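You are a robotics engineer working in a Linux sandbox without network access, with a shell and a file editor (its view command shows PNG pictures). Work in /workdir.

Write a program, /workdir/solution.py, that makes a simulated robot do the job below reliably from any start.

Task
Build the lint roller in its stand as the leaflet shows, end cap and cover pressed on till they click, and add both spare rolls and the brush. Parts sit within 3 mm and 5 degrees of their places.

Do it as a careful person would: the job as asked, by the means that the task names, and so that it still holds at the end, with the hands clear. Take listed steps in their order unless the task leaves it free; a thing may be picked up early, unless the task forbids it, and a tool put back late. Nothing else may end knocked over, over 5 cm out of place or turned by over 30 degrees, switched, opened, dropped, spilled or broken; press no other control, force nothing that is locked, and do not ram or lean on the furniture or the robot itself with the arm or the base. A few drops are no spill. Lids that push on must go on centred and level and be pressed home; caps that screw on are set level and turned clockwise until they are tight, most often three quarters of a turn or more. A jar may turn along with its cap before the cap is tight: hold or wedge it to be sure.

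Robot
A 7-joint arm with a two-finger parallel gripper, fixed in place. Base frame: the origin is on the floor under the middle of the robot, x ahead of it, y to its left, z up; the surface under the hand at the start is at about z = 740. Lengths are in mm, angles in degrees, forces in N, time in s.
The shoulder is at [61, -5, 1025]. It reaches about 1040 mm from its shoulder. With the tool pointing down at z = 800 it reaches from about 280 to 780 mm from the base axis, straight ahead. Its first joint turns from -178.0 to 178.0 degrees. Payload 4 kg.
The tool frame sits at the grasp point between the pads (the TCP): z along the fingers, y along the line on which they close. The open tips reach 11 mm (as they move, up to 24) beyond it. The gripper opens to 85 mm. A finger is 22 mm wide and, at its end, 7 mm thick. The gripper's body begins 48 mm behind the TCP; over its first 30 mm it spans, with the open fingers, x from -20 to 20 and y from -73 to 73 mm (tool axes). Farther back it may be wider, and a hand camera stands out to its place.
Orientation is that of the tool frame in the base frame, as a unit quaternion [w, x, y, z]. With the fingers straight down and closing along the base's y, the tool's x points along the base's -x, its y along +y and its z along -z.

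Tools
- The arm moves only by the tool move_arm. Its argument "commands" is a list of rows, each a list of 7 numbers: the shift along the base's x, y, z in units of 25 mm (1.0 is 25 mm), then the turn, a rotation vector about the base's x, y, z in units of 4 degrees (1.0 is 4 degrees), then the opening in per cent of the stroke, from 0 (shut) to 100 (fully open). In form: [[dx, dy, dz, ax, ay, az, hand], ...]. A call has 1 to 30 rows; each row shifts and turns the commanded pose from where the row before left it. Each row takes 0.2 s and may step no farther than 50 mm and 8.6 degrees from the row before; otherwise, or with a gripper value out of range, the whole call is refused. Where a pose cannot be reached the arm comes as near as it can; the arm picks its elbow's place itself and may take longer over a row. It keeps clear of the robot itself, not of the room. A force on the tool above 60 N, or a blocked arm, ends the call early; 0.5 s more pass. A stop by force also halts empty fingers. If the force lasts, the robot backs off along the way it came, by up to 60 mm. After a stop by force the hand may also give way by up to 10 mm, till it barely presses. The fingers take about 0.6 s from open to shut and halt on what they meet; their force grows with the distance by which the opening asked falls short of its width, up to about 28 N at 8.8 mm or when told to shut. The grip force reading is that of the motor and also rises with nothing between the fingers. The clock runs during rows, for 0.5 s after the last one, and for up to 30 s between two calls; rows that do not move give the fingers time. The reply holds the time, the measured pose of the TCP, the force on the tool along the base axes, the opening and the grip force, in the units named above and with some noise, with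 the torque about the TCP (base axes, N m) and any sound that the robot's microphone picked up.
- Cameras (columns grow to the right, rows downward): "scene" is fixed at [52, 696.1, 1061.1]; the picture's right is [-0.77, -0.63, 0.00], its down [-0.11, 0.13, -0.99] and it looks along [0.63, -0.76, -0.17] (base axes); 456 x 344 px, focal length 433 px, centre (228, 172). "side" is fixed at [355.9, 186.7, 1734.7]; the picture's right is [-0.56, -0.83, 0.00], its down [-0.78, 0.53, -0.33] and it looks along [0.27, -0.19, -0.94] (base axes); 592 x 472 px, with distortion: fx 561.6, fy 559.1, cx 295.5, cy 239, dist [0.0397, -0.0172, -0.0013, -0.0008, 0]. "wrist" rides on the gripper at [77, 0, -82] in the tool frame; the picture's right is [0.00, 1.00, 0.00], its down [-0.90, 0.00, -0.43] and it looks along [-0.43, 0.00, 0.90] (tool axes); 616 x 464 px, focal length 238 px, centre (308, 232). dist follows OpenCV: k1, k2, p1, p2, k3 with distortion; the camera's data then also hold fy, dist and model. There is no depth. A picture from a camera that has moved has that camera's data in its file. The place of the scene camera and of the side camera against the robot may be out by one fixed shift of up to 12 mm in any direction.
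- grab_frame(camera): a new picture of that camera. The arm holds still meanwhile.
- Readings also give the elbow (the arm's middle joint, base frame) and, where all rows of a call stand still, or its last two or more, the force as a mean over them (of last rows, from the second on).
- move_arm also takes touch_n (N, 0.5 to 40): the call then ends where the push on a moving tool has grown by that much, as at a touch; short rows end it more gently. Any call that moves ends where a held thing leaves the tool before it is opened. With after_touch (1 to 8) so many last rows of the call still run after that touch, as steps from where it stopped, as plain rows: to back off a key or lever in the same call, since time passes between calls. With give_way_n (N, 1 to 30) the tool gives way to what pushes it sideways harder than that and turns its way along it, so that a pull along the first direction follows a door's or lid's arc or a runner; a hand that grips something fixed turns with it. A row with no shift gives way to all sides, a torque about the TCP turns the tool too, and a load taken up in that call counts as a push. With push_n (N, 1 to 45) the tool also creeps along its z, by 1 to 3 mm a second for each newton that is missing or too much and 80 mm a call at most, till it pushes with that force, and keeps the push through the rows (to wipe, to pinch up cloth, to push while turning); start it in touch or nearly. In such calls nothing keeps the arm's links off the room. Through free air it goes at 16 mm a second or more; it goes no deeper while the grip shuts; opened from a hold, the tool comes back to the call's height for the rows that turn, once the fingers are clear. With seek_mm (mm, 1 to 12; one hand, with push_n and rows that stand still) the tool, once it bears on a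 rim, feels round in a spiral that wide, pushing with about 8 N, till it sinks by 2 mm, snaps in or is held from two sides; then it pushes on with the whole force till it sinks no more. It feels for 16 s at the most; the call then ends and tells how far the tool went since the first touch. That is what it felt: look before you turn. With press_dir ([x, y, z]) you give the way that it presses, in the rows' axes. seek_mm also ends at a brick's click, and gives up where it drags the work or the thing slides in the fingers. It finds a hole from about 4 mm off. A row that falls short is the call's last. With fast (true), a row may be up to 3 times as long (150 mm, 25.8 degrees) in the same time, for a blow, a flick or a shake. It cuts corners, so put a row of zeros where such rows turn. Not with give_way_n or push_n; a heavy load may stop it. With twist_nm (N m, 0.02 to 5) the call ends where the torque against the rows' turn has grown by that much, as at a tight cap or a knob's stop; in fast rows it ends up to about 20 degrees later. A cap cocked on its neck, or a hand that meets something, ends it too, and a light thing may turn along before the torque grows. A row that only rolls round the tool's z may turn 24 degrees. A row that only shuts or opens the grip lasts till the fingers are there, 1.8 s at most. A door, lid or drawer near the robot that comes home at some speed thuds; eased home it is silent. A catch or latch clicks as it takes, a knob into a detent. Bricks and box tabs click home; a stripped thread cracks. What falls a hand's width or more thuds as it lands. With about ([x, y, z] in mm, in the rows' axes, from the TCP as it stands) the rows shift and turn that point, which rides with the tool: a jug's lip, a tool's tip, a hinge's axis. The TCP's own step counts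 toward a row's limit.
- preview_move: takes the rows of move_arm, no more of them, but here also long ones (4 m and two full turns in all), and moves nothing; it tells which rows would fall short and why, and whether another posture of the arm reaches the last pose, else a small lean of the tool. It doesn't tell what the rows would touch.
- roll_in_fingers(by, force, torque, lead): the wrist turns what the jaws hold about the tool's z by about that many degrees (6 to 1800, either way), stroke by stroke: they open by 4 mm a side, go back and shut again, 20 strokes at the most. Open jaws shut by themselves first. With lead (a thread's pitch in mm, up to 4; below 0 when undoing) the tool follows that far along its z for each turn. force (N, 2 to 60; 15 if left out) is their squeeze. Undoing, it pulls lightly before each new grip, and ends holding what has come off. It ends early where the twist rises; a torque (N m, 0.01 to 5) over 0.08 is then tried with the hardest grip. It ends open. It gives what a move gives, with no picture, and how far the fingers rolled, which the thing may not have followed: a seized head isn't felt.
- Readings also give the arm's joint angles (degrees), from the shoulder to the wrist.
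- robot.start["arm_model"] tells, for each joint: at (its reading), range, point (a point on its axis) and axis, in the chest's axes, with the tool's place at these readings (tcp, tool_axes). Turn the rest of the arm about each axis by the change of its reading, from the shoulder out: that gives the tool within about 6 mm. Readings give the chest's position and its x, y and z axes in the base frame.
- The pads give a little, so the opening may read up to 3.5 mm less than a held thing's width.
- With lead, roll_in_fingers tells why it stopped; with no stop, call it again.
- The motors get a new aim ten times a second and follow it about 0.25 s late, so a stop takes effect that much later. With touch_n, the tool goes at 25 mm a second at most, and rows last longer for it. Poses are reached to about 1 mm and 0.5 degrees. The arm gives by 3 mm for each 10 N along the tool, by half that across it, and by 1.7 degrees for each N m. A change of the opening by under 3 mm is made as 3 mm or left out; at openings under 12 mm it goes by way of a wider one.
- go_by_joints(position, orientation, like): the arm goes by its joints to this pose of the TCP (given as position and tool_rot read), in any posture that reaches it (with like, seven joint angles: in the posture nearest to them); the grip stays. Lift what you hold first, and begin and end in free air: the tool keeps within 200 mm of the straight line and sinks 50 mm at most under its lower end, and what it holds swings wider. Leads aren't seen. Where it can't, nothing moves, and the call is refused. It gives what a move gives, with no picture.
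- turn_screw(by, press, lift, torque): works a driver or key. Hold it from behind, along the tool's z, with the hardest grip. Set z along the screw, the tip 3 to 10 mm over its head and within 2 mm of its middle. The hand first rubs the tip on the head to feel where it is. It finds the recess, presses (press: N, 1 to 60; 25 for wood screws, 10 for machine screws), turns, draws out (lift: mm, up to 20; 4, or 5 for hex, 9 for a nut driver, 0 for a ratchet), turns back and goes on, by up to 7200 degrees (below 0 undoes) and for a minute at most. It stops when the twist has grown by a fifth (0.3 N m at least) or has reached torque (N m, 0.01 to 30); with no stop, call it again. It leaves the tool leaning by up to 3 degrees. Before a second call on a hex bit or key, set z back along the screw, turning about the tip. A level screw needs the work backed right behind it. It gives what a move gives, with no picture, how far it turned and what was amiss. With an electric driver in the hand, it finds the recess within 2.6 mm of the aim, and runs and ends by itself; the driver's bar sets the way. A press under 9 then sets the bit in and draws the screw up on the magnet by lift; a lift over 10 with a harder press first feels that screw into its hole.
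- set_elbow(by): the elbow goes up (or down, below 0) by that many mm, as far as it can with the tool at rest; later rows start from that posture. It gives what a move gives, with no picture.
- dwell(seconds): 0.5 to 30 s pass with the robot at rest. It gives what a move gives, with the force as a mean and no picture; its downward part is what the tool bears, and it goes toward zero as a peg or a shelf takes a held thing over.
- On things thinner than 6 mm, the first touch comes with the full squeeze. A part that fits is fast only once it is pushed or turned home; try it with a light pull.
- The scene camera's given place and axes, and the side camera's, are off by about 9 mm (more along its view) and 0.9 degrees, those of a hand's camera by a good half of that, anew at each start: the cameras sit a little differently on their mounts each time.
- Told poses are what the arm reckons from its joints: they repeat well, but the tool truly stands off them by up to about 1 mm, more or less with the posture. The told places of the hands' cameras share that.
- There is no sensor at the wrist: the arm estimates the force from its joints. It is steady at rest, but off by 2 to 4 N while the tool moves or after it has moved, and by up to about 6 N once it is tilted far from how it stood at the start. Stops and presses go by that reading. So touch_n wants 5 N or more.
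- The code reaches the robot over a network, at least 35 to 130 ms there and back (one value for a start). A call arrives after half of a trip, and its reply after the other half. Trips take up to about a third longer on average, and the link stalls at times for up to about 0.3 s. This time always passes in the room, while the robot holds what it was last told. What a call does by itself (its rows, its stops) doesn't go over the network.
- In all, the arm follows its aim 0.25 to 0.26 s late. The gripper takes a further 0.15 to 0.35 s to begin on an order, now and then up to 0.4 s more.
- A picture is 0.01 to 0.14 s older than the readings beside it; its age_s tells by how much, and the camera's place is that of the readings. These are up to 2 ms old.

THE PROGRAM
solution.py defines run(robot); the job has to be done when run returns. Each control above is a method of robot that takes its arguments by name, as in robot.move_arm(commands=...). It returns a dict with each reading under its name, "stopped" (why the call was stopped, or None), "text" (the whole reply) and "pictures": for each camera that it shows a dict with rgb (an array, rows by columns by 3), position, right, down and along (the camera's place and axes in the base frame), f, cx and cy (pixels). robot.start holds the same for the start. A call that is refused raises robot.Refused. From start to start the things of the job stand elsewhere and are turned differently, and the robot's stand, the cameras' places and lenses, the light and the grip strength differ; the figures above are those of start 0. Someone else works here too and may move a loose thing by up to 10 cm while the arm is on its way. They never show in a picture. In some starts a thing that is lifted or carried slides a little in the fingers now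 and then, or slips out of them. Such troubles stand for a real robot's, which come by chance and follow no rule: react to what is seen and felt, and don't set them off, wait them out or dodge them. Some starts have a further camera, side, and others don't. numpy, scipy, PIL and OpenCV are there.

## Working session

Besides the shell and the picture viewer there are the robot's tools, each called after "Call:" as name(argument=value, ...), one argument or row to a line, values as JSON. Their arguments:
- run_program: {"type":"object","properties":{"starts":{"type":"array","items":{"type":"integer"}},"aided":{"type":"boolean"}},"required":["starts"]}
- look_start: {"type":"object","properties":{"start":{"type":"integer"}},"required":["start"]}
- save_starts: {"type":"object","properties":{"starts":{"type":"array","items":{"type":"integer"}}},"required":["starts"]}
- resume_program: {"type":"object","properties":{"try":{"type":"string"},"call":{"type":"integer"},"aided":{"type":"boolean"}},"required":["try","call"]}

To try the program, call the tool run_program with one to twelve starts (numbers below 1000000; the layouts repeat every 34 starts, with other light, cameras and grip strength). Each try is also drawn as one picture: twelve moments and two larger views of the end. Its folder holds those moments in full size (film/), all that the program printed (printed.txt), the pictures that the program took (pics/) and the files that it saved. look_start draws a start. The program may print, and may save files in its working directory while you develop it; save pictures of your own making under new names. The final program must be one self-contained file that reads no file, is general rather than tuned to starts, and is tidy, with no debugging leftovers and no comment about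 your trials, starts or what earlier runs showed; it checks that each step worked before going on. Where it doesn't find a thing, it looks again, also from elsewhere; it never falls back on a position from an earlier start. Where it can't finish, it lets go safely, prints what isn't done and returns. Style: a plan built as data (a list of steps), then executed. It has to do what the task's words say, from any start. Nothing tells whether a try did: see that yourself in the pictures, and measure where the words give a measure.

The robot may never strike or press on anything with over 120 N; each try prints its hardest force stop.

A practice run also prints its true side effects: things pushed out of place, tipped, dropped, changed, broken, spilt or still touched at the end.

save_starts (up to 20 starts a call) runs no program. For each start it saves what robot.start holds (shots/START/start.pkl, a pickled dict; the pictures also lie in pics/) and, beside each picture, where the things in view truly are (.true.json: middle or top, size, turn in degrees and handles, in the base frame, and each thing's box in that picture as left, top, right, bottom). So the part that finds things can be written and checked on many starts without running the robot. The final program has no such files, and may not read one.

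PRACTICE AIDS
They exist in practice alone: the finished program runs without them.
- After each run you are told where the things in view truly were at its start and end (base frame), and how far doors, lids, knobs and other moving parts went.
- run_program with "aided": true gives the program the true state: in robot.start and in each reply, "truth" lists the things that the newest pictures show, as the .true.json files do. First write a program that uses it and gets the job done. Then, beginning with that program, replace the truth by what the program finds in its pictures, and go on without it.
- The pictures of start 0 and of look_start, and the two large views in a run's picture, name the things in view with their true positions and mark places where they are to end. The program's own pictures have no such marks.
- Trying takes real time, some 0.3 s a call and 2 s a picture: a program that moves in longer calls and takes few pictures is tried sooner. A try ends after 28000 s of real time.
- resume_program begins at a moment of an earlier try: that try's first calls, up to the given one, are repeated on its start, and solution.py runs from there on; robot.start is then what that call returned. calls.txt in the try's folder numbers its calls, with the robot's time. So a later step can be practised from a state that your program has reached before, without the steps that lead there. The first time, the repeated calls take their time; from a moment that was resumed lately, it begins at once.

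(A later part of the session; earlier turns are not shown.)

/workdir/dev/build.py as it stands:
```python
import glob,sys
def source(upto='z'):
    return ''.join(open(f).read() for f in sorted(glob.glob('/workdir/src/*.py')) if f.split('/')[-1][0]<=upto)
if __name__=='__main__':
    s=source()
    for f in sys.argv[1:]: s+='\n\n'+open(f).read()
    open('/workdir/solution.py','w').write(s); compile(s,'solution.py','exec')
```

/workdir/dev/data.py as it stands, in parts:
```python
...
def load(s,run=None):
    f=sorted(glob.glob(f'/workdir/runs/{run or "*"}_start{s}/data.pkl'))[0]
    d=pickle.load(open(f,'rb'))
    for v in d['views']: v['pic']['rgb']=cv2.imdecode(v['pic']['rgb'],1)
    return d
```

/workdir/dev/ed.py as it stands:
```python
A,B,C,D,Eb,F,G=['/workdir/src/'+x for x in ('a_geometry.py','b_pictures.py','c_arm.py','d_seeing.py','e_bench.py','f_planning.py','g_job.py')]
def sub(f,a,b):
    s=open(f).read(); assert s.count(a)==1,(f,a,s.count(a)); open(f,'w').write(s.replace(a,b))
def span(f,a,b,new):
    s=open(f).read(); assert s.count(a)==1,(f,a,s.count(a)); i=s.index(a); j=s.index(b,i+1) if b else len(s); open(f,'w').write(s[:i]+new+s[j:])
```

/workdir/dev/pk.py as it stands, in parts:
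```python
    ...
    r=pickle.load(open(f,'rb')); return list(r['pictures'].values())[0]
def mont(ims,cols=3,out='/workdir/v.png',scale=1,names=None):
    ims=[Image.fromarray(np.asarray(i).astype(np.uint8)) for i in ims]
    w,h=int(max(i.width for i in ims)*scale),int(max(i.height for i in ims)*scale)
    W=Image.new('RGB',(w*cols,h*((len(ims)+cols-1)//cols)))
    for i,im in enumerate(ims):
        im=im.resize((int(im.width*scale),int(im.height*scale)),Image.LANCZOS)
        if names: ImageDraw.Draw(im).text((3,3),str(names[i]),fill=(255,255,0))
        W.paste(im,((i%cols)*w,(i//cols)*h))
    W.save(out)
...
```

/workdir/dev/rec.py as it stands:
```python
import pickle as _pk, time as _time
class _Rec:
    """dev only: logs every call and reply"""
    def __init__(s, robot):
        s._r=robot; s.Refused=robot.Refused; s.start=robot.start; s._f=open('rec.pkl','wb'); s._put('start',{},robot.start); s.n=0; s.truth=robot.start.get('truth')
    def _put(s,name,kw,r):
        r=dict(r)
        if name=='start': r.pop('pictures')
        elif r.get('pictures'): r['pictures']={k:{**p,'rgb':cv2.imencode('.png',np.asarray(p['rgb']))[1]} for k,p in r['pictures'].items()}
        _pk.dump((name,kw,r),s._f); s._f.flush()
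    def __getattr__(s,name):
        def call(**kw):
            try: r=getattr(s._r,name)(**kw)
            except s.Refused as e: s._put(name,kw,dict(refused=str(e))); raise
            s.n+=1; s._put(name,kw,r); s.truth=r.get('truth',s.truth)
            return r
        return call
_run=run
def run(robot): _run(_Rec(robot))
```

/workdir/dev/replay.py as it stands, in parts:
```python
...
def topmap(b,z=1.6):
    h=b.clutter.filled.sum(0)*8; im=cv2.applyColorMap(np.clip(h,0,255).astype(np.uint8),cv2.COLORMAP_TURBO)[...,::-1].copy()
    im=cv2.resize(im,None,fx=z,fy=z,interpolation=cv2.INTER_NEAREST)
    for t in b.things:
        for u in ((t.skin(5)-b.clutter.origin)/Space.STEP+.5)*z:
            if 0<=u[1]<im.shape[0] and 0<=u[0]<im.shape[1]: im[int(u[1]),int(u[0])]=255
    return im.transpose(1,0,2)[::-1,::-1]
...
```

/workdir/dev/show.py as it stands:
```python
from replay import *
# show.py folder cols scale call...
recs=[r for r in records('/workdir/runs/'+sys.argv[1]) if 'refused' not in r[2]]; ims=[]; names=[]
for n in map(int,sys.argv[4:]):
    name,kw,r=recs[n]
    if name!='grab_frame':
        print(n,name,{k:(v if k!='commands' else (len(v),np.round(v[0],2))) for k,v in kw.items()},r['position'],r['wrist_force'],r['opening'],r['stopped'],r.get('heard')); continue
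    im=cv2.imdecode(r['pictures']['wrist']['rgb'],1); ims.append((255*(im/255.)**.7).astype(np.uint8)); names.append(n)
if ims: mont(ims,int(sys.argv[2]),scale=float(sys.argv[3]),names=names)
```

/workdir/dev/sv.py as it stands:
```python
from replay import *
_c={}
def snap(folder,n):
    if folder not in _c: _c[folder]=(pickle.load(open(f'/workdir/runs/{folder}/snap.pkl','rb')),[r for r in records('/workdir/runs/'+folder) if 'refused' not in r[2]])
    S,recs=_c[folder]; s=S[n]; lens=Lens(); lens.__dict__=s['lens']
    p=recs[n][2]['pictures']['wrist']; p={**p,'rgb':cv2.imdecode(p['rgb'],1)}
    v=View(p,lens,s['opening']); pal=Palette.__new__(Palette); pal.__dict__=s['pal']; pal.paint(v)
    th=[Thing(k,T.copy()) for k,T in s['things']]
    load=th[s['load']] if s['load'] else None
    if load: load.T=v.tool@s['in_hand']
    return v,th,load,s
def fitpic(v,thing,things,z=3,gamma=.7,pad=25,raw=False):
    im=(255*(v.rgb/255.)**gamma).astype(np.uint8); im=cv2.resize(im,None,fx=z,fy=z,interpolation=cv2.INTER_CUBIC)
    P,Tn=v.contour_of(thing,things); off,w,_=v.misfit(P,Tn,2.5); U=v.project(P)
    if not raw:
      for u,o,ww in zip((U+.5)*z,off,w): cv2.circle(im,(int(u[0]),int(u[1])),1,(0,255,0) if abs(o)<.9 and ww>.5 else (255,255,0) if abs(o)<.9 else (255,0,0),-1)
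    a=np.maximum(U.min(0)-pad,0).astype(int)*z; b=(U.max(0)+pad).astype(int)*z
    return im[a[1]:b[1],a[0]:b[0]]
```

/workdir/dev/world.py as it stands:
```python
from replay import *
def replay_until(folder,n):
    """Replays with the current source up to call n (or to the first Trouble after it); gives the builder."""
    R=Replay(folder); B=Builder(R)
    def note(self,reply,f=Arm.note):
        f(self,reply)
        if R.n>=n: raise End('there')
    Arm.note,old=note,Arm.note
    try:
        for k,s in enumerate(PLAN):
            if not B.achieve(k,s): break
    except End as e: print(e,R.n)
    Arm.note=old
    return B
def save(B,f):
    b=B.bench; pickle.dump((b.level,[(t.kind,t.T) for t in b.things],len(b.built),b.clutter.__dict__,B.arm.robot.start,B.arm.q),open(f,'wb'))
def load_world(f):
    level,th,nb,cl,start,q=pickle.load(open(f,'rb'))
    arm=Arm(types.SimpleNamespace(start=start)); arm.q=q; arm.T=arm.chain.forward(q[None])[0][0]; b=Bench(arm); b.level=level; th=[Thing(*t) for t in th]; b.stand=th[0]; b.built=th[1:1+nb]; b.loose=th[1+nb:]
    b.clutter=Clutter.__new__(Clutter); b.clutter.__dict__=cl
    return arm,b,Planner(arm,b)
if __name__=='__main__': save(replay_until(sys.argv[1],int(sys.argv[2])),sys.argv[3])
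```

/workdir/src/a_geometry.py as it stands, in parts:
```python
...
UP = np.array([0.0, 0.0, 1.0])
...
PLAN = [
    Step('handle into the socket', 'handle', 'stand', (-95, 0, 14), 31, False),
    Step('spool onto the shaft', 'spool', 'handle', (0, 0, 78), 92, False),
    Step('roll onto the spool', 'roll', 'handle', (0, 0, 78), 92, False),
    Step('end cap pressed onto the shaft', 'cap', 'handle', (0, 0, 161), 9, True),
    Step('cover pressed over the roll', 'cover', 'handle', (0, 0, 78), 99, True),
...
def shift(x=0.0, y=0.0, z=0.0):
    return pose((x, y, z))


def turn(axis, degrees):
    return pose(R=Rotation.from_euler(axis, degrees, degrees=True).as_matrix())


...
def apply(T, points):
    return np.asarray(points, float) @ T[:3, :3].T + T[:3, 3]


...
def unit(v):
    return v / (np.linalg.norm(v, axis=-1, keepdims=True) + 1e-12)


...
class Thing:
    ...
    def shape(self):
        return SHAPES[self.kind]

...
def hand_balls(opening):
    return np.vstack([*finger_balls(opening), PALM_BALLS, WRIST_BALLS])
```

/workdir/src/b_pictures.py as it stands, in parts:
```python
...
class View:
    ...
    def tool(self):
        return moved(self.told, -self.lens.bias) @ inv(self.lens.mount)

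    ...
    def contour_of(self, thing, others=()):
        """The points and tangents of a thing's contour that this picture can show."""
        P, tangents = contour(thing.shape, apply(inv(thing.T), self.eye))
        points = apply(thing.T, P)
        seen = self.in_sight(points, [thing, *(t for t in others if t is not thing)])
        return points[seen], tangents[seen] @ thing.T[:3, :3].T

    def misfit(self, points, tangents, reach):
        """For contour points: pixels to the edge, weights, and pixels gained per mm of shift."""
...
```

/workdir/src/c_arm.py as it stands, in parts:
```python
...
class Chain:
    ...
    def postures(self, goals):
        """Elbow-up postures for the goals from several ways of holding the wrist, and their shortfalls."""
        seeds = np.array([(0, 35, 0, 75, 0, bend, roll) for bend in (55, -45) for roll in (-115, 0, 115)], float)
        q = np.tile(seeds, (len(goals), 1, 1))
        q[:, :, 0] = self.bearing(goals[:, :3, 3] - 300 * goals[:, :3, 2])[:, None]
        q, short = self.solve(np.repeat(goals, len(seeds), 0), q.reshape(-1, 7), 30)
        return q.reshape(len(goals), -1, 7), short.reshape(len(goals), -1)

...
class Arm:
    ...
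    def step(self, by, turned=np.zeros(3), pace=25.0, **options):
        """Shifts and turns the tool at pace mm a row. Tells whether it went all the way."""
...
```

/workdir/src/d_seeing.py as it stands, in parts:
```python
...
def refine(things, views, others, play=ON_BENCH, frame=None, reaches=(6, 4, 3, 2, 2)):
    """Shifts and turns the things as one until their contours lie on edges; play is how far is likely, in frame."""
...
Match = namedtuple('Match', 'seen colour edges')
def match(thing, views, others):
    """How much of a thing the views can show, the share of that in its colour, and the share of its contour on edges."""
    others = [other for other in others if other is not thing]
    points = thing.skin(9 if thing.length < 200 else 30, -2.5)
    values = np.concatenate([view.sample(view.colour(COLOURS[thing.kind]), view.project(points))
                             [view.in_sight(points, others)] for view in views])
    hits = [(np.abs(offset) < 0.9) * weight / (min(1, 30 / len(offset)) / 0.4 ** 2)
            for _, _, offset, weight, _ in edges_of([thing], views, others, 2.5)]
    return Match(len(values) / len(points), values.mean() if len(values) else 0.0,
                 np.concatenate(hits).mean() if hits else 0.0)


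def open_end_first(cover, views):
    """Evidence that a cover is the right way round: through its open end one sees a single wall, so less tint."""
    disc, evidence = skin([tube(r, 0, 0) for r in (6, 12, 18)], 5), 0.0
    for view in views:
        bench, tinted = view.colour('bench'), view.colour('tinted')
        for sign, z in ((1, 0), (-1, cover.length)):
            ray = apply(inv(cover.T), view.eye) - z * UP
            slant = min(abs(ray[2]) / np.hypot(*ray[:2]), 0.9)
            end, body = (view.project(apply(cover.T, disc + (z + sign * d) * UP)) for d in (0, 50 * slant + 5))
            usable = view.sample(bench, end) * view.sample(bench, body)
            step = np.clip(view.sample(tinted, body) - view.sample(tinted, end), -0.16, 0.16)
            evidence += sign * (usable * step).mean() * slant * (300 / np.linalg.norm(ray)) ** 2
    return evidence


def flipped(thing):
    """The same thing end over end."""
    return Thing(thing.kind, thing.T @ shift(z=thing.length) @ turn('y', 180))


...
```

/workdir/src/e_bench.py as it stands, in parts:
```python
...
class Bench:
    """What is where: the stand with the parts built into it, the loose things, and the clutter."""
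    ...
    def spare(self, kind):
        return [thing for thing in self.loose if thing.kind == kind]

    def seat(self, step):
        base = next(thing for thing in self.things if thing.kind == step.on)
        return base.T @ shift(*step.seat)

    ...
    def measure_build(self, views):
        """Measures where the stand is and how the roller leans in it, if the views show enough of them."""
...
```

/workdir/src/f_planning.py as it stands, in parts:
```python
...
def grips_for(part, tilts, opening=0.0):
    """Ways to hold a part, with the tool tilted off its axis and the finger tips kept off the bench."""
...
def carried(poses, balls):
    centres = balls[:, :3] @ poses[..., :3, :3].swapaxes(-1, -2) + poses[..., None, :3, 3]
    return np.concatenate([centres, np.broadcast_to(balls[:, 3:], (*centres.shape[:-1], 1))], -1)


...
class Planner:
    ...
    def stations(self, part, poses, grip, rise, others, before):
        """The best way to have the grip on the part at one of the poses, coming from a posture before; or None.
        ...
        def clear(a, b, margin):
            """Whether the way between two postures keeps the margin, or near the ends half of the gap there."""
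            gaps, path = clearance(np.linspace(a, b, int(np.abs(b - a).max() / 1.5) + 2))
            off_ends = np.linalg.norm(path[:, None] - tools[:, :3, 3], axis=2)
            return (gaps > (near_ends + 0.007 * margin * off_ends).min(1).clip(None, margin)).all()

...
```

View /workdir/runs/020_start52/film.png

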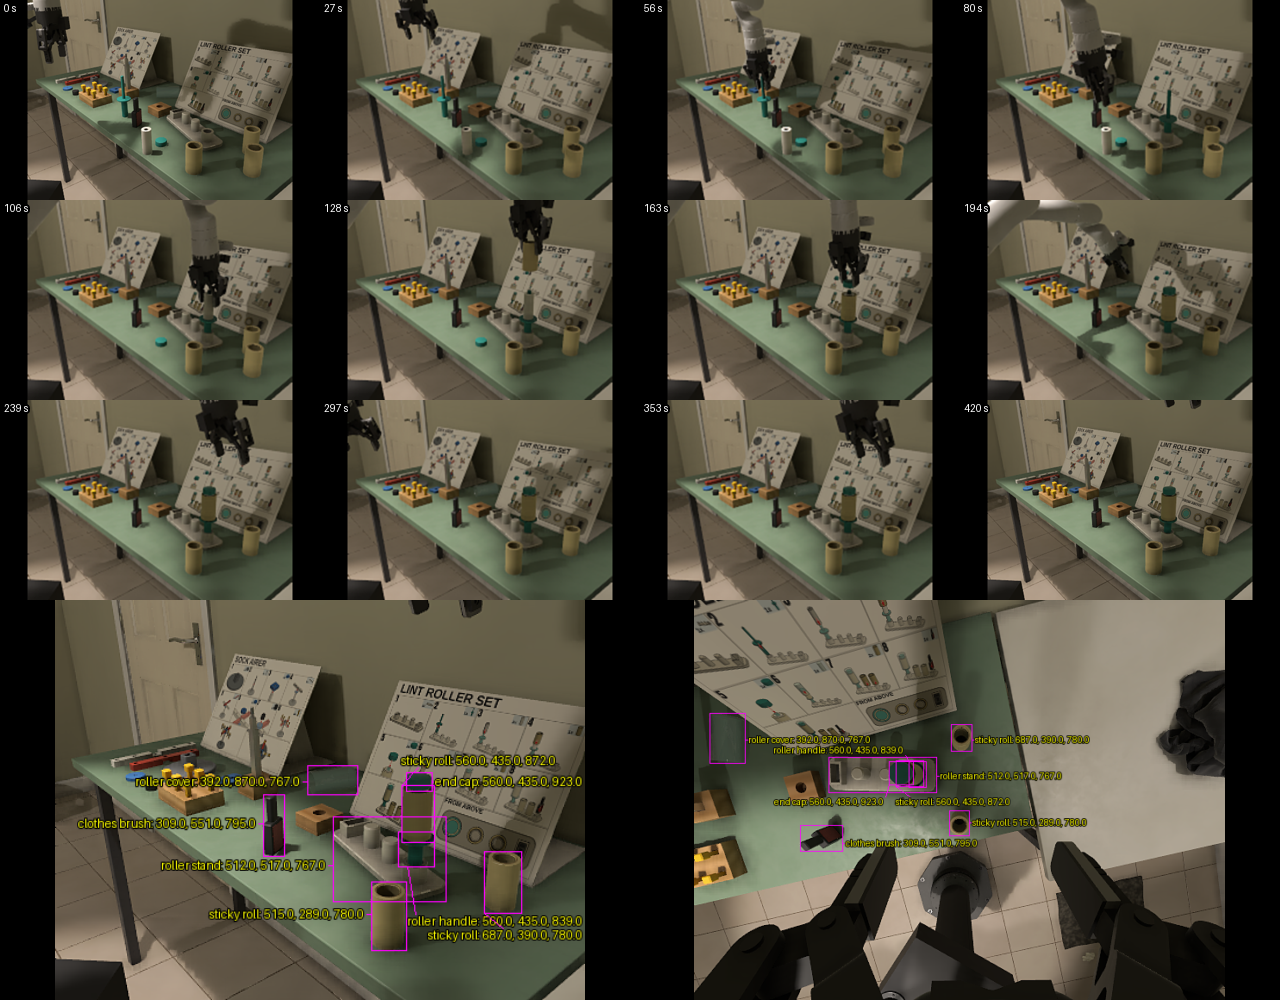

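```bash
cd /workdir; python3 dev/build.py dev/log.py dev/rec.py; cd dev; cat lib.py; python3 show.py 020_start52 2 1 149 154; cp ../v.png ../v1.png; cat > q.py <<'E'
from world import *
B=replay_until('020_start52',183); save(B,'w52.pkl')
from PIL import Image
Image.fromarray(topmap(B.bench,3)).save('/workdir/v.png')
E
python3 q.py
```

```text
import sys,pickle,time,types; sys.path.insert(0,'/workdir/dev')
import build
exec(compile(build.source(),'sol','exec'))
from data import load
from pk import mont,pic
np.set_printoptions(precision=2,suppress=True,linewidth=170)
NAMES={'roller stand':'stand','roller handle':'handle','spool':'spool','sticky roll':'roll','end cap':'cap','roller cover':'cover','clothes brush':'brush'}
def true_things(truth):
    out=[]
    for t in truth:
        if t['name'] not in NAMES: continue
        k=NAMES[t['name']]; c=t['centre']
        if any(o.kind==k and np.linalg.norm(o.middle-c)<20 for o in out): continue
        if k=='cover': T=shift(c[0],c[1],767.3)@turn('z',t['yaw'])@turn('y',90)@shift(z=-52.8)
        else: T=shift(c[0],c[1],740)@turn('z',t['yaw'])
        out.append(Thing(k,T))
    return out
def tool_pose(st):
    q=st['tool_rot']; return pose(st['position'],Rotation.from_quat([*q[1:],q[0]]).as_matrix())
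def views_of(s):
    d=load(s); st=pickle.load(open(f'/workdir/shots/{s}/start.pkl','rb'))
    lens=Lens(); lens.note(tool_pose(st),st['pictures']['wrist'])
    for v in d['views']: lens.note(tool_pose(v['state']),v['pic'])
    V=[]
    for v in d['views']:
        V.append(View(v['pic'],lens,v['state']['opening'])); V[-1].name=v['name']
    return d,lens,V
def overlay(v,things,z=1,gamma=1,mask=False,col=(255,0,0)):
    im=(255*(v.rgb/255.)**gamma).astype(np.uint8)
    if mask: im[v.room==0]=im[v.room==0]//2+np.array([0,0,90],np.uint8)
    im=cv2.resize(im,None,fx=z,fy=z,interpolation=cv2.INTER_CUBIC)
    for t in things:
        P,_=v.contour_of(t,things)
        for u in (v.project(P)+.5)*z:
            if z>=2: cv2.circle(im,(int(u[0]),int(u[1])),1,col,-1)
            else: im[int(u[1]),int(u[0])]=col
    return im
cover pressed over the roll: the part slipped out of the fingers
cover pressed over the roll: the cover cannot be taken where it is
there 183
```

View /workdir/v1.png

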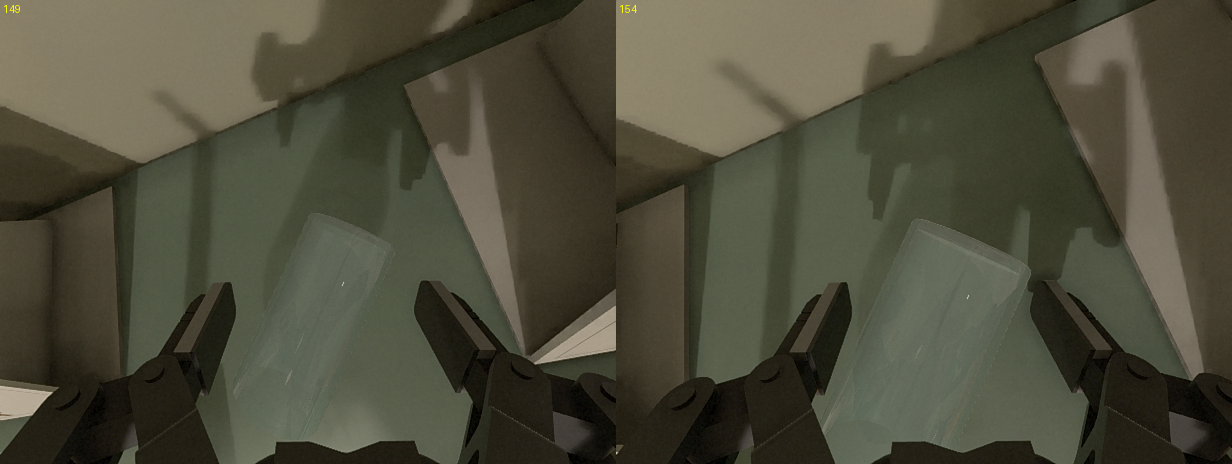

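```bash
cd /workdir/dev; cp ../v.png ../v1.png; cat > q.py <<'E'
from world import *
arm,b,P=load_world('w52.pkl'); part=b.spare('cover')[0]
print(part.middle,part.T[:3,2])
others=[t for t in b.things if t is not part]
for pt in (part,flipped(part)):
  for h in (75,53):
    HOLDS['cover']=(h,51)
    point=apply(pt.T,UP*h)
    for skew in (0,-13,13,-26,26,-35,35):
        T=shift(*point)@turn('z',skew)@shift(*-point)@pt.T
        row=[]
        for g in grips_for(pt,range(18,165,12),85):
            if g.cost>1e9: continue
            tools=np.array([T@turn('z',s)@g.T for s in range(0,360,15)])
            tools=tools[tools[:,2,2]<.05]
            gaps=P.gaps(carried(tools,hand_balls(85)),others)
            ok=gaps.min(1)>3; tab=gaps[:,0]>3
            q,short=P.chain.postures(tools[tab]) if tab.any() else (0,np.array([[999]]))
            st=P.stations(pt,[T],g,LIFT,others,arm.q)
            row.append('%d/%d/%3.0f%s'%(tab.sum(),ok.sum(),short.min(),'*' if st else ' '))
        print(h,skew,*row)
E
python3 q.py
```

```text
[392.49 869.95 766.55] [0.89 0.45 0.  ]
75 0 0/0/999  0/0/999  0/0/999  0/0/999  3/3/539  3/3/541  3/3/522  3/3/524  3/2/546  3/2/546  3/3/511  3/3/511  3/3/464  3/3/463  3/3/418  3/3/416  3/3/311  3/3/317  3/3/ 46  3/3/ 45  3/2/ 18  3/2/ 19  3/1/ 10  3/1/  8  1/0/ 52  3/0/ 38 
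75 -13 0/0/999  0/0/999  0/0/999  0/0/999  3/3/498  3/3/499  3/3/535  3/3/536  3/2/515  3/2/515  3/3/492  3/3/491  3/3/461  3/3/459  3/3/542  3/3/542  3/3/338  3/3/344  3/3/ 73  3/3/177  3/1/ 62  3/1/216  3/0/ 64  3/0/ 62  1/0/214  3/0/ 75 
75 13 0/0/999  0/0/999  0/0/999  0/0/999  3/3/576  3/3/577  3/3/553  3/3/554  3/3/557  3/3/558  3/3/539  3/3/539  3/3/491  3/3/490  3/3/420  3/3/418  3/3/351  3/3/170  3/3/ 84  3/3/ 40  3/2/  0  3/3/  0  3/2/  0  3/2/  0  1/1/  0  3/2/  0 
75 -26 0/0/999  0/0/999  0/0/999  0/0/999  3/3/503  3/3/504  3/2/440  3/2/441  3/2/478  3/2/476  3/3/409  3/3/408  3/3/245  3/3/248  3/3/490  3/3/490  3/3/460  3/3/460  3/3/352  3/3/238  3/1/155  3/1/345  3/0/184  3/0/188  1/0/453  3/0/181 
75 26 0/0/999  0/0/999  0/0/999  0/0/999  3/3/606  3/3/608  3/3/576  3/3/578  3/3/573  3/3/575  3/3/592  3/3/592  3/3/528  3/3/528  3/3/453  3/3/452  3/3/354  3/3/351  3/3/ 47  3/3/ 40  3/3/  0  3/3/  0  3/3/  0  3/3/  0  1/1/  0  3/3/  0 
75 -35 0/0/999  0/0/999  0/0/999  0/0/999  3/0/479  3/0/481  3/1/492  3/1/492  3/1/286  3/1/293  3/2/394  3/2/393  3/3/443  3/3/444  3/3/436  3/3/437  3/3/560  3/3/560  3/3/450  3/3/446  3/2/423  3/2/478  3/1/507  3/1/506  1/0/562  3/1/526 
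75 35 0/0/999  0/0/999  0/0/999  0/0/999  3/3/629  3/3/630  3/3/594  3/3/596  3/3/584  3/3/585  3/3/605  3/3/607  3/3/564  3/3/564  3/3/487  3/3/485  3/3/302  3/3/299  3/3/ 59  3/3/ 36  3/3/  0  3/3/  0  3/3/  0  3/3/  0  1/1/  0  3/2/  0 
53 0 0/0/999  0/0/999  0/0/999  0/0/999  3/3/528  3/3/529  3/3/514  3/3/516  3/2/522  3/2/522  3/3/476  3/3/475  3/3/436  3/3/435  3/3/390  3/3/388  3/3/139  3/3/152  3/3/ 31  3/3/ 33  3/1/ 40  3/1/  9  3/1/  0  3/1/  0  1/0/ 31  3/0/ 27 
53 -13 0/0/999  0/0/999  0/0/999  0/0/999  3/3/488  3/3/489  3/2/525  3/2/526  3/2/496  3/2/496  3/3/467  3/3/466  3/3/435  3/3/434  3/3/473  3/3/471  3/3/396  3/3/389  3/3/142  3/3/ 52  3/0/191  3/0/ 51  3/0/171  3/0/191  1/0/236  3/0/ 59 
53 13 0/0/999  0/0/999  0/0/999  0/0/999  3/3/564  3/3/566  3/3/542  3/3/543  3/3/552  3/3/554  3/3/515  3/3/514  3/3/460  3/3/459  3/3/387  3/3/385  3/3/159  3/3/142  3/3/ 10  3/3/ 34  3/2/  0  3/2/  0  3/2/  0  3/2/  0  1/1/  0  3/2/  0 
53 -26 0/0/999  0/0/999  0/0/999  0/0/999  3/2/498  3/2/499  3/1/436  3/1/437  3/2/434  3/2/429  3/3/374  3/2/378  3/3/393  3/3/393  3/3/450  3/3/450  3/3/428  3/3/429  3/3/430  3/3/367  3/1/444  3/1/328  3/0/460  3/0/139  1/0/473  3/0/411 
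53 26 0/0/999  0/0/999  0/0/999  0/0/999  3/3/595  3/3/596  3/3/563  3/3/565  3/3/563  3/3/565  3/3/568  3/3/569  3/3/501  3/3/500  3/3/416  3/3/414  3/3/214  3/3/206  3/3/ 33  3/3/ 30  3/3/  0  3/3/  0  3/3/  0  3/3/  0  1/1/  0  3/3/  0 
53 -35 0/0/999  0/0/999  0/0/999  0/0/999  3/0/507  3/0/508  3/1/482  3/1/482  3/1/390  3/1/390  3/2/381  3/2/382  3/3/434  3/3/435  3/3/498  3/3/499  3/3/534  3/3/533  3/3/474  3/3/502  3/2/484  3/2/483  3/1/487  3/1/486  1/0/550  3/0/507 
53 35 0/0/999  0/0/999  0/0/999  0/0/999  3/3/617  3/3/618  3/3/580  3/3/581  3/3/572  3/3/573  3/3/601  3/3/603  3/3/538  3/3/537  3/3/452  3/3/450  3/3/272  3/3/266  3/3/ 14  3/3/ 11  3/3/  0  3/3/  0  3/3/  0  3/3/  0  1/1/  0  3/2/  0 
75 0 0/0/999  0/0/999  0/0/999  0/0/999  3/0/  0  3/0/  0  3/1/ 11  3/1/ 25  3/2/150  3/2/ 87  3/3/373  3/3/371  3/3/431  3/3/430  3/3/492  3/3/492  3/2/554  3/2/554  3/2/585  3/2/586  3/3/618  3/3/619  3/3/595  3/3/596  1/1/572  3/3/533 
75 -13 0/0/999  0/0/999  0/0/999  0/0/999  3/0/ 69  3/0/ 48  3/0/186  3/0/128  3/0/192  3/0/289  3/3/399  3/3/398  3/3/426  3/3/424  3/3/461  3/3/461  3/2/502  3/2/502  3/2/533  3/2/534  3/3/578  3/3/579  3/3/614  3/3/615  1/1/620  3/3/599 
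75 13 0/0/999  0/0/999  0/0/999  0/0/999  3/2/  0* 3/2/  0* 3/2/  0  3/2/  0* 3/3/ 74  3/3/ 56  3/3/342  3/3/340  3/3/466  3/3/464  3/3/558  3/3/557  3/3/595  3/3/596  3/3/617  3/3/618  3/3/600  3/3/602  3/3/591  3/3/593  1/1/626  3/3/564 
75 -26 0/0/999  0/0/999  0/0/999  0/0/999  3/0/379  3/0/372  3/0/254  3/0/326  3/2/442  3/2/440  3/3/442  3/3/443  3/3/408  3/3/409  3/3/453  3/3/453  3/3/473  3/3/473  3/1/500  3/1/500  3/2/514  3/2/515  3/3/553  3/2/554  1/1/640  3/2/608 
75 26 0/0/999  0/0/999  0/0/999  0/0/999  3/3/  0* 3/3/  0* 3/3/  0  3/3/  0* 3/3/177  3/3/140  3/3/420  3/3/418  3/3/556  3/3/555  3/3/606  3/3/606  3/3/446  3/3/447  3/3/505  3/3/502  3/3/594  3/3/596  3/3/581  3/3/584  1/1/733  3/3/643 
75 -35 0/0/999  0/0/999  0/0/999  0/0/999  3/0/381  3/0/381  3/0/447  3/0/447  3/3/463  3/3/463  3/3/485  3/3/484  3/3/471  3/3/470  3/3/449  3/3/449  3/3/399  3/3/400  3/1/479  3/1/479  3/1/500  3/1/499  3/2/499  3/2/499  1/0/589  3/0/538 
75 35 0/0/999  0/0/999  0/0/999  0/0/999  3/3/  0* 3/3/  0* 3/3/  0  3/3/  0* 3/3/123  3/3/113  3/3/434  3/3/432  3/3/515  3/3/464  3/3/509  3/3/509  3/3/514  3/3/512  3/3/491  3/3/494  3/3/596  3/3/599  3/3/635  3/3/638  1/1/690  3/3/696 
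53 0 0/0/999  0/0/999  0/0/999  0/0/999  3/0/ 39  3/0/  6  3/2/ 38  3/2/ 90  3/3/343  3/3/325  3/3/404  3/3/402  3/3/433  3/3/434  3/3/520  3/3/519  3/2/580  3/2/581  3/3/610  3/3/611  3/3/627  3/3/629  3/3/601  3/3/603  1/1/584  3/3/586 
53 -13 0/0/999  0/0/999  0/0/999  0/0/999  3/0/ 94  3/0/ 54  3/0/ 78  3/0/ 71  3/3/411  3/3/409  3/3/422  3/3/420  3/3/450  3/3/449  3/3/489  3/3/488  3/2/526  3/2/526  3/2/559  3/2/560  3/3/605  3/3/606  3/3/621  3/3/622  1/1/623  3/3/611 
53 13 0/0/999  0/0/999  0/0/999  0/0/999  3/2/  0  3/2/  0  3/3/  9  3/3/ 36  3/3/252  3/3/112  3/3/415  3/3/412  3/3/513  3/3/513  3/3/587  3/3/587  3/3/615  3/3/617  3/3/632  3/3/634  3/3/610  3/3/613  3/3/598  3/3/599  1/1/651  3/3/578 
53 -26 0/0/999  0/0/999  0/0/999  0/0/999  3/0/401  3/0/453  3/1/370  3/1/332  3/3/421  3/3/422  3/3/414  3/3/414  3/3/459  3/3/459  3/3/442  3/3/443  3/2/470  3/2/470  3/1/524  3/1/524  3/3/527  3/3/528  3/2/584  3/2/585  1/1/660  3/2/634 
53 26 0/0/999  0/0/999  0/0/999  0/0/999  3/3/  0  3/3/  0  3/3/ 58  3/3/ 36  3/3/307  3/3/109  3/3/451  3/3/449  3/3/580  3/3/580  3/3/618  3/3/618  3/3/394  3/3/395  3/3/505  3/3/506  3/3/603  3/3/605  3/3/600  3/3/603  1/1/760  3/3/671 
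53 -35 0/0/999  0/0/999  0/0/999  0/0/999  3/0/398  3/0/398  3/2/507  3/2/507  3/3/471  3/3/470  3/3/505  3/3/504  3/3/484  3/3/483  3/3/480  3/3/479  3/1/465  3/1/466  3/1/503  3/1/502  3/2/523  3/2/523  3/2/517  3/2/517  1/0/620  3/0/568 
53 35 0/0/999  0/0/999  0/0/999  0/0/999  3/3/  0  3/3/  0  3/3/ 17  3/3/ 26  3/3/118  3/3/350  3/3/462  3/3/460  3/3/494  3/3/493  3/3/473  3/3/472  3/3/482  3/3/480  3/3/544  3/3/545  3/3/612  3/3/615  3/3/660  3/3/663  1/1/725  3/3/733 
```

View /workdir/v1.png

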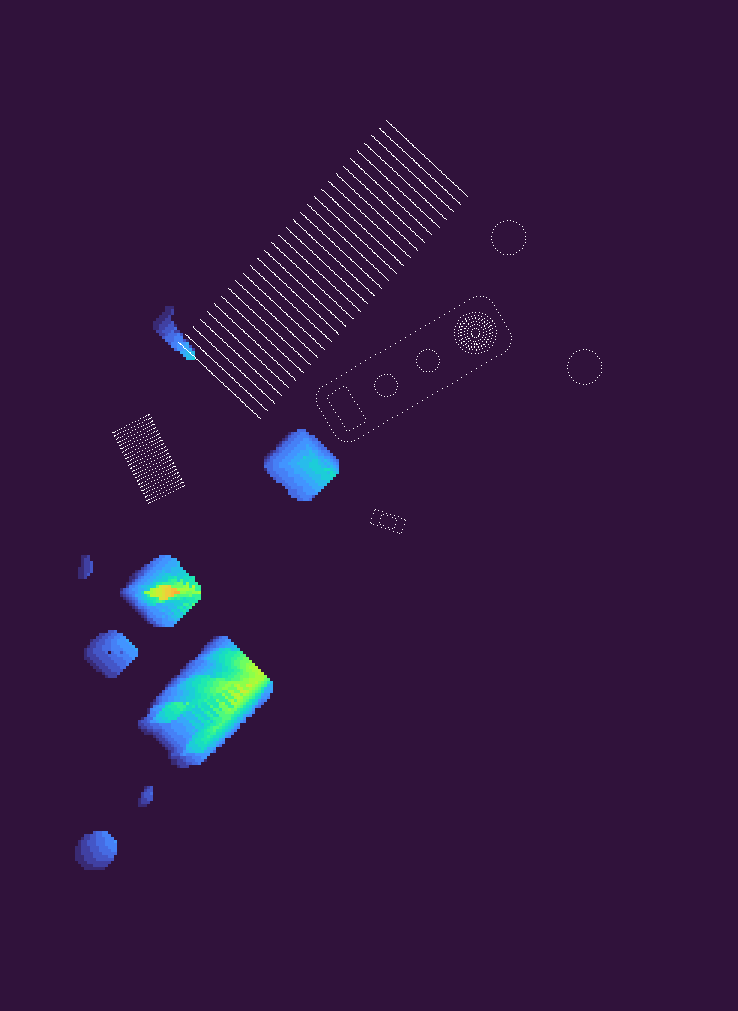

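```bash
cd /workdir; cat > /workdir/solution.py <<'E'
import numpy as np, cv2, pickle
def run(robot):
    ims=[]
    for k in range(8):
        r=robot.move_arm(commands=[[0,0,0.4,0,0,0,60]])
        g=robot.grab_frame(camera='wrist'); ims.append(g['pictures']['wrist']['rgb'])
        print(r['position'],r['opening'],r['grip_force'],r['stopped'],[(t['centre'],t['tilt'],t['yaw']) for t in g['truth'] if 'cover' in t['name']])
    pickle.dump(ims,open('ims.pkl','wb'))
E
```

```text
(no output)
```

Call:
resume_program(
  try="020_start52",
  call=155,
  aided=true,
)

```text
start 52: the program ran to its end; ended at 213 s after 16 calls; force stops 0; side effects: none; picture: runs/022_start52/film.png
truly, at the start (base frame, mm): roller stand middle [512.0, 517.0, 767.0], turned 120.0 degrees; roller handle middle [246.0, 625.0, 825.0], turned 33.0 degrees; spool middle [373.0, 369.0, 781.0], turned -111.0 degrees; sticky roll middle [515.0, 289.0, 780.0], turned 1.0 degrees; sticky roll middle [672.0, 288.0, 780.0], turned -4.0 degrees; sticky roll middle [687.0, 390.0, 780.0], turned -147.0 degrees; clothes brush middle [309.0, 551.0, 795.0], turned 161.0 degrees; end cap middle [411.0, 422.0, 748.0], turned 58.0 degrees; roller cover middle [402.0, 837.0, 767.0], turned 6.0 degrees; sock peg middle [88.0, 728.0, 779.0], turned -45.0 degrees; sock peg middle [51.0, 765.0, 779.0], turned -45.0 degrees; sock peg middle [127.0, 768.0, 779.0], turned -45.0 degrees; sock peg middle [91.0, 805.0, 779.0], turned -45.0 degrees; peg block middle [71.0, 785.0, 758.0], turned -45.0 degrees; sock peg middle [14.0, 802.0, 779.0], turned -45.0 degrees; sock peg middle [54.0, 841.0, 779.0], turned -45.0 degrees
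truly, at the end (base frame, mm): roller stand middle [512.0, 517.0, 767.0], turned 120.0 degrees; roller handle middle [560.0, 435.0, 839.0], turned 6.0 degrees; spool middle [560.0, 435.0, 873.0], turned -109.0 degrees; sticky roll middle [515.0, 289.0, 780.0], turned 1.0 degrees; sticky roll middle [560.0, 435.0, 872.0], turned 10.0 degrees; sticky roll middle [687.0, 390.0, 780.0], turned -147.0 degrees; clothes brush middle [309.0, 551.0, 795.0], turned 161.0 degrees; end cap middle [560.0, 435.0, 923.0], turned 43.0 degrees; roller cover middle [397.0, 851.0, 767.0], turned 117.0 degrees; handle block middle [382.0, 665.0, 755.0], turned -45.0 degrees; airer post middle [216.0, 845.0, 847.0], turned -45.0 degrees; post block middle [216.0, 845.0, 760.0], turned -45.0 degrees; leaflet middle [659.0, 653.0, 873.0], turned -43.0 degrees; sock peg middle [127.0, 768.0, 779.0], turned -45.0 degrees; square hub middle [134.0, 919.0, 746.0], turned -41.0 degrees; sock peg middle [91.0, 805.0, 779.0], turned -45.0 degrees
[423.6, 835.3, 779.0] 54.4 18.7 None [([409.0, 828.0, 775.0], 90, 122.0)]
[424.0, 836.4, 789.8] 54.4 18.1 None [([409.0, 829.0, 786.0], 90, 123.0)]
[424.5, 835.8, 798.4] 54.4 18.7 None [([410.0, 829.0, 796.0], 90, 123.0)]
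[424.5, 835.6, 809.4] 54.4 18.9 None [([410.0, 829.0, 806.0], 90, 123.0)]
[424.0, 836.0, 819.2] 50.8 0.1 stopped in row 1: the held thing left the tool; the commanded pose is now the measured one [([397.0, 851.0, 767.0], 90, 117.0)]
[423.7, 836.2, 830.6] 50.8 0.1 None [([397.0, 851.0, 767.0], 90, 117.0)]
[423.8, 835.9, 839.5] 50.8 0.1 None [([397.0, 851.0, 767.0], 90, 117.0)]
[424.5, 835.7, 849.5] 50.8 0.1 None [([397.0, 851.0, 767.0], 90, 117.0)]
```

```bash
cd /workdir; python3 dev/build.py dev/log.py dev/rec.py; cd dev; cat > q.py <<'E'
from sv import *
import sv
rows={}
for d in sorted(glob.glob('/workdir/runs/019_start*')+glob.glob('/workdir/runs/020_start*')):
    f=d.split('/')[-1]; S=pickle.load(open(d+'/snap.pkl','rb'))
    for l in open(d+'/log.txt'):
        if ' confirm ' in l and int(l.split()[0]) in S:
            n=int(l.split()[0]); v,th,_,s=snap(f,n); step=PLAN[s['nb']]
            base=next(t for t in th if t.kind==step.on); seat=base.T@shift(*step.seat)
            if f.startswith('020'):
                k=min((t for t in th[1+s['nb']:] if t.kind==step.kind),key=lambda t:np.linalg.norm(t.T[:3,3]-seat[:3,3])); th.remove(k)
            p=Thing(step.kind,seat); refine([p],[v],th,(0.5,0.5,0.5,0.5,0.5,0.3),p.T,(8,6,4,3,2))
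            m=match(p,[v],th); e=np.array([0*UP,UP*p.length]); dd=np.linalg.norm(apply(p.T,e)-apply(seat,e),axis=1)
            rows.setdefault(step.kind+str(s['nb']),[]).append((m.edges,m.colour,*dd,f))
    sv._c.clear()
for k,r in rows.items():
    a=np.array([x[:4] for x in r],float); print(k,len(r),'edges',np.sort(a[:,0])[:4],'colour',np.sort(a[:,1])[:3],'foot',np.sort(a[:,2])[-3:],'top',np.sort(a[:,3])[-3:])
print([x for x in rows['roll6'] if '54' in x[4]])
E
python3 q.py
```

```text
handle0 23 edges [0.75 0.76 0.79 0.88] colour [0.95 0.98 0.99] foot [0.51 0.68 0.85] top [1.38 1.44 1.58]
spool1 24 edges [0.79 0.83 0.83 0.84] colour [0.85 0.88 0.92] foot [1.53 1.67 1.82] top [2.13 2.97 3.26]
roll2 23 edges [0.46 0.78 0.79 0.82] colour [0.47 0.72 0.79] foot [1.17 1.57 1.68] top [1.62 1.74 3.85]
cap3 24 edges [0.71 0.78 0.81 0.81] colour [0.99 0.99 1.  ] foot [2.29 2.78 2.79] top [2.4  2.92 2.94]
cover4 23 edges [0.51 0.58 0.68 0.72] colour [0.1 0.1 0.1] foot [1.33 1.63 1.96] top [2.   2.21 2.82]
roll5 23 edges [0.76 0.84 0.84 0.86] colour [0.9  0.93 0.96] foot [0.93 0.93 0.96] top [0.96 1.02 1.13]
roll6 23 edges [0.63 0.76 0.79 0.81] colour [0.82 0.83 0.83] foot [1.08 1.2  1.33] top [1.1  1.4  2.61]
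brush7 23 edges [0.67 0.69 0.7  0.76] colour [0.88 0.9  0.91] foot [0.7  0.71 1.82] top [1.39 1.69 5.02]
[(np.float64(0.6268236972991411), np.float32(0.9793911), np.float64(1.325386816496955), np.float64(2.6092908451903614), '020_start54')]
```

```bash
cd /workdir/dev; cat > q.py <<'E'
from sv import *
ims=[];names=[]
def one(f,n):
    v,th,_,s=snap(f,n); step=PLAN[s['nb']]
    base=next(t for t in th if t.kind==step.on); seat=base.T@shift(*step.seat)
    if f.startswith('020'):
        k=min((t for t in th[1+s['nb']:] if t.kind==step.kind),key=lambda t:np.linalg.norm(t.T[:3,3]-seat[:3,3])); th.remove(k)
    p=Thing(step.kind,seat); refine([p],[v],th,(0.5,0.5,0.5,0.5,0.5,0.3),p.T,(8,6,4,3,2))
    m=match(p,[v],th); return v,p,th,m
for d in sorted(glob.glob('/workdir/runs/019_start*')+glob.glob('/workdir/runs/020_start*')):
    f=d.split('/')[-1]; S=pickle.load(open(d+'/snap.pkl','rb'))
    for l in open(d+'/log.txt'):
        if ' confirm ' in l and int(l.split()[0]) in S:
            n=int(l.split()[0]); v,p,th,m=one(f,n)
            if m.edges<.7:
                im=fitpic(v,p,th,3); ims.append(cv2.resize(im,(320,int(320*im.shape[0]/im.shape[1])))); names.append(f'{f} {n} {m.edges:.2f}')
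    import sv; sv._c.clear()
H=max(i.shape[0] for i in ims); ims=[np.pad(i,((0,H-i.shape[0]),(0,0),(0,0))) for i in ims]
mont(ims,4,scale=1,names=names)
E
python3 q.py
```

```text
(no output)
```

View /workdir/v.png

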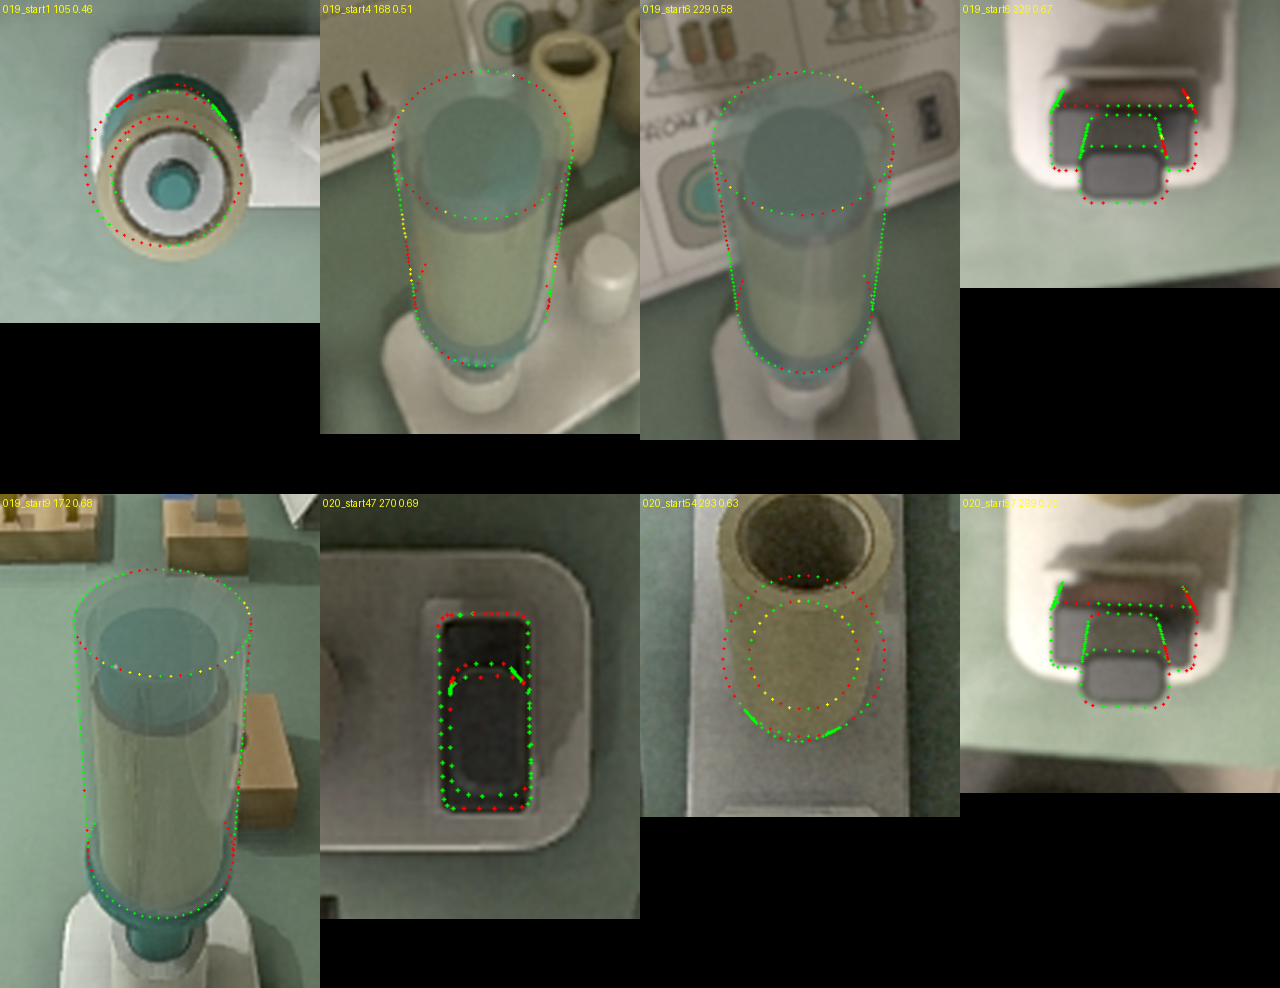

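```bash
cd /workdir/dev; cat > e.py <<'E'
from ed import *
span(D,"    hits = [(np.abs(offset) < 0.9)","\n\ndef open_end_first","""    hit = whole = 0.0
    for view in views:
        rim, tangents = view.contour_of(thing, others)
        if len(rim) >= 8:
            offset, weight, _ = view.misfit(rim, tangents, 2.5)
            lengths = np.linalg.norm(np.cross(tangents, unit(rim - view.eye)), axis=1)
            hit, whole = hit + lengths @ (weight * (np.abs(offset) < 0.9)), whole + lengths.sum()
    return Match(len(values) / len(points), values.mean() if len(values) else 0.0, hit / max(whole, 1))
""")
E
python3 e.py; cat > q.py <<'E'
from sv import *
import sv
rows={}; sq=[]
for d in sorted(glob.glob('/workdir/runs/019_start*')+glob.glob('/workdir/runs/020_start*')):
    f=d.split('/')[-1]; S=pickle.load(open(d+'/snap.pkl','rb')); L=open(d+'/log.txt').read().split('\n')
    for l in L:
        if ' confirm ' in l and int(l.split()[0]) in S:
            n=int(l.split()[0]); v,th,_,s=snap(f,n); step=PLAN[s['nb']]
            b=Bench(None); b.stand=th[0]; b.built=th[1:1+s['nb']]; b.loose=th[1+s['nb']:]; seat=b.seat(step)
            if f.startswith('020'): b.loose.remove(min(b.spare(step.kind),key=lambda t:np.linalg.norm(t.T[:3,3]-seat[:3,3])))
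            try: b.measure_build([v])
            except Trouble: pass
            seat=b.seat(step); th=b.things
            p=Thing(step.kind,seat); refine([p],[v],th,(0.5,0.5,0.5,0.5,0.5,0.3),p.T,(8,6,4,3,2))
            m=match(p,[v],th); e=np.array([0*UP,UP*p.length]); dd=np.linalg.norm(apply(p.T,e)-apply(seat,e),axis=1)
            rows.setdefault(step.kind+str(s['nb']),[]).append((m.edges,m.colour,*dd,f))
        if 'load roll' in l and int(l.split()[0]) in S:
            n=int(l.split()[0]); v,th,load,s=snap(f,n); row=[]
            for add in (0,.5,1,1.5,2):
                g=Thing('roll',v.tool@np.diag([1,(v.opening+add)/45.8,1,1])@s['in_hand']); o=[t for t in th if t is not load]
                refine([g],[v],o,(0.5,0.05,0.5,0.01,1,0.01),v.tool,(8,5,3,2)); row.append(match(g,[v],o).edges)
            sq.append(row)
    sv._c.clear()
for k,r in rows.items():
    a=np.array([x[:4] for x in r],float); print(k,len(r),'edges',np.sort(a[:,0])[:4],'colour',np.sort(a[:,1])[:3],'foot',np.sort(a[:,2])[-3:],'top',np.sort(a[:,3])[-3:])
print([x for x in rows['roll6'] if '54' in x[4]]); print(np.mean(sq,0),np.percentile(sq,10,axis=0))
E
python3 q.py
```

```text
handle0 23 edges [0.76 0.77 0.84 0.86] colour [0.95 0.98 0.99] foot [0.58 0.67 0.87] top [1.19 1.57 1.69]
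spool1 24 edges [0.65 0.71 0.72 0.72] colour [0.86 0.88 0.91] foot [1.27 1.56 1.69] top [1.88 2.4  3.23]
roll2 23 edges [0.59 0.71 0.77 0.81] colour [0.71 0.73 0.77] foot [0.89 0.93 1.2 ] top [1.13 1.22 1.54]
cap3 24 edges [0.71 0.8  0.81 0.81] colour [0.99 0.99 1.  ] foot [1.78 1.95 2.35] top [1.89 2.06 2.44]
cover4 23 edges [0.53 0.58 0.67 0.71] colour [0.09 0.1  0.11] foot [0.93 1.2  1.84] top [1.59 1.97 2.63]
roll5 23 edges [0.75 0.82 0.83 0.84] colour [0.9  0.94 0.96] foot [0.86 0.91 0.91] top [0.88 0.99 1.01]
roll6 23 edges [0.43 0.76 0.77 0.85] colour [0.82 0.82 0.83] foot [0.81 0.82 1.2 ] top [0.8  1.01 2.46]
brush7 23 edges [0.55 0.67 0.69 0.79] colour [0.87 0.88 0.89] foot [0.58 0.65 0.75] top [1.1  1.45 1.66]
[(np.float64(0.4348594958485051), np.float32(0.9795725), np.float64(1.2040024432737608), np.float64(2.462349157385194), '020_start54')]
[0.76 0.78 0.77 0.73 0.66] [0.57 0.58 0.59 0.53 0.47]
```

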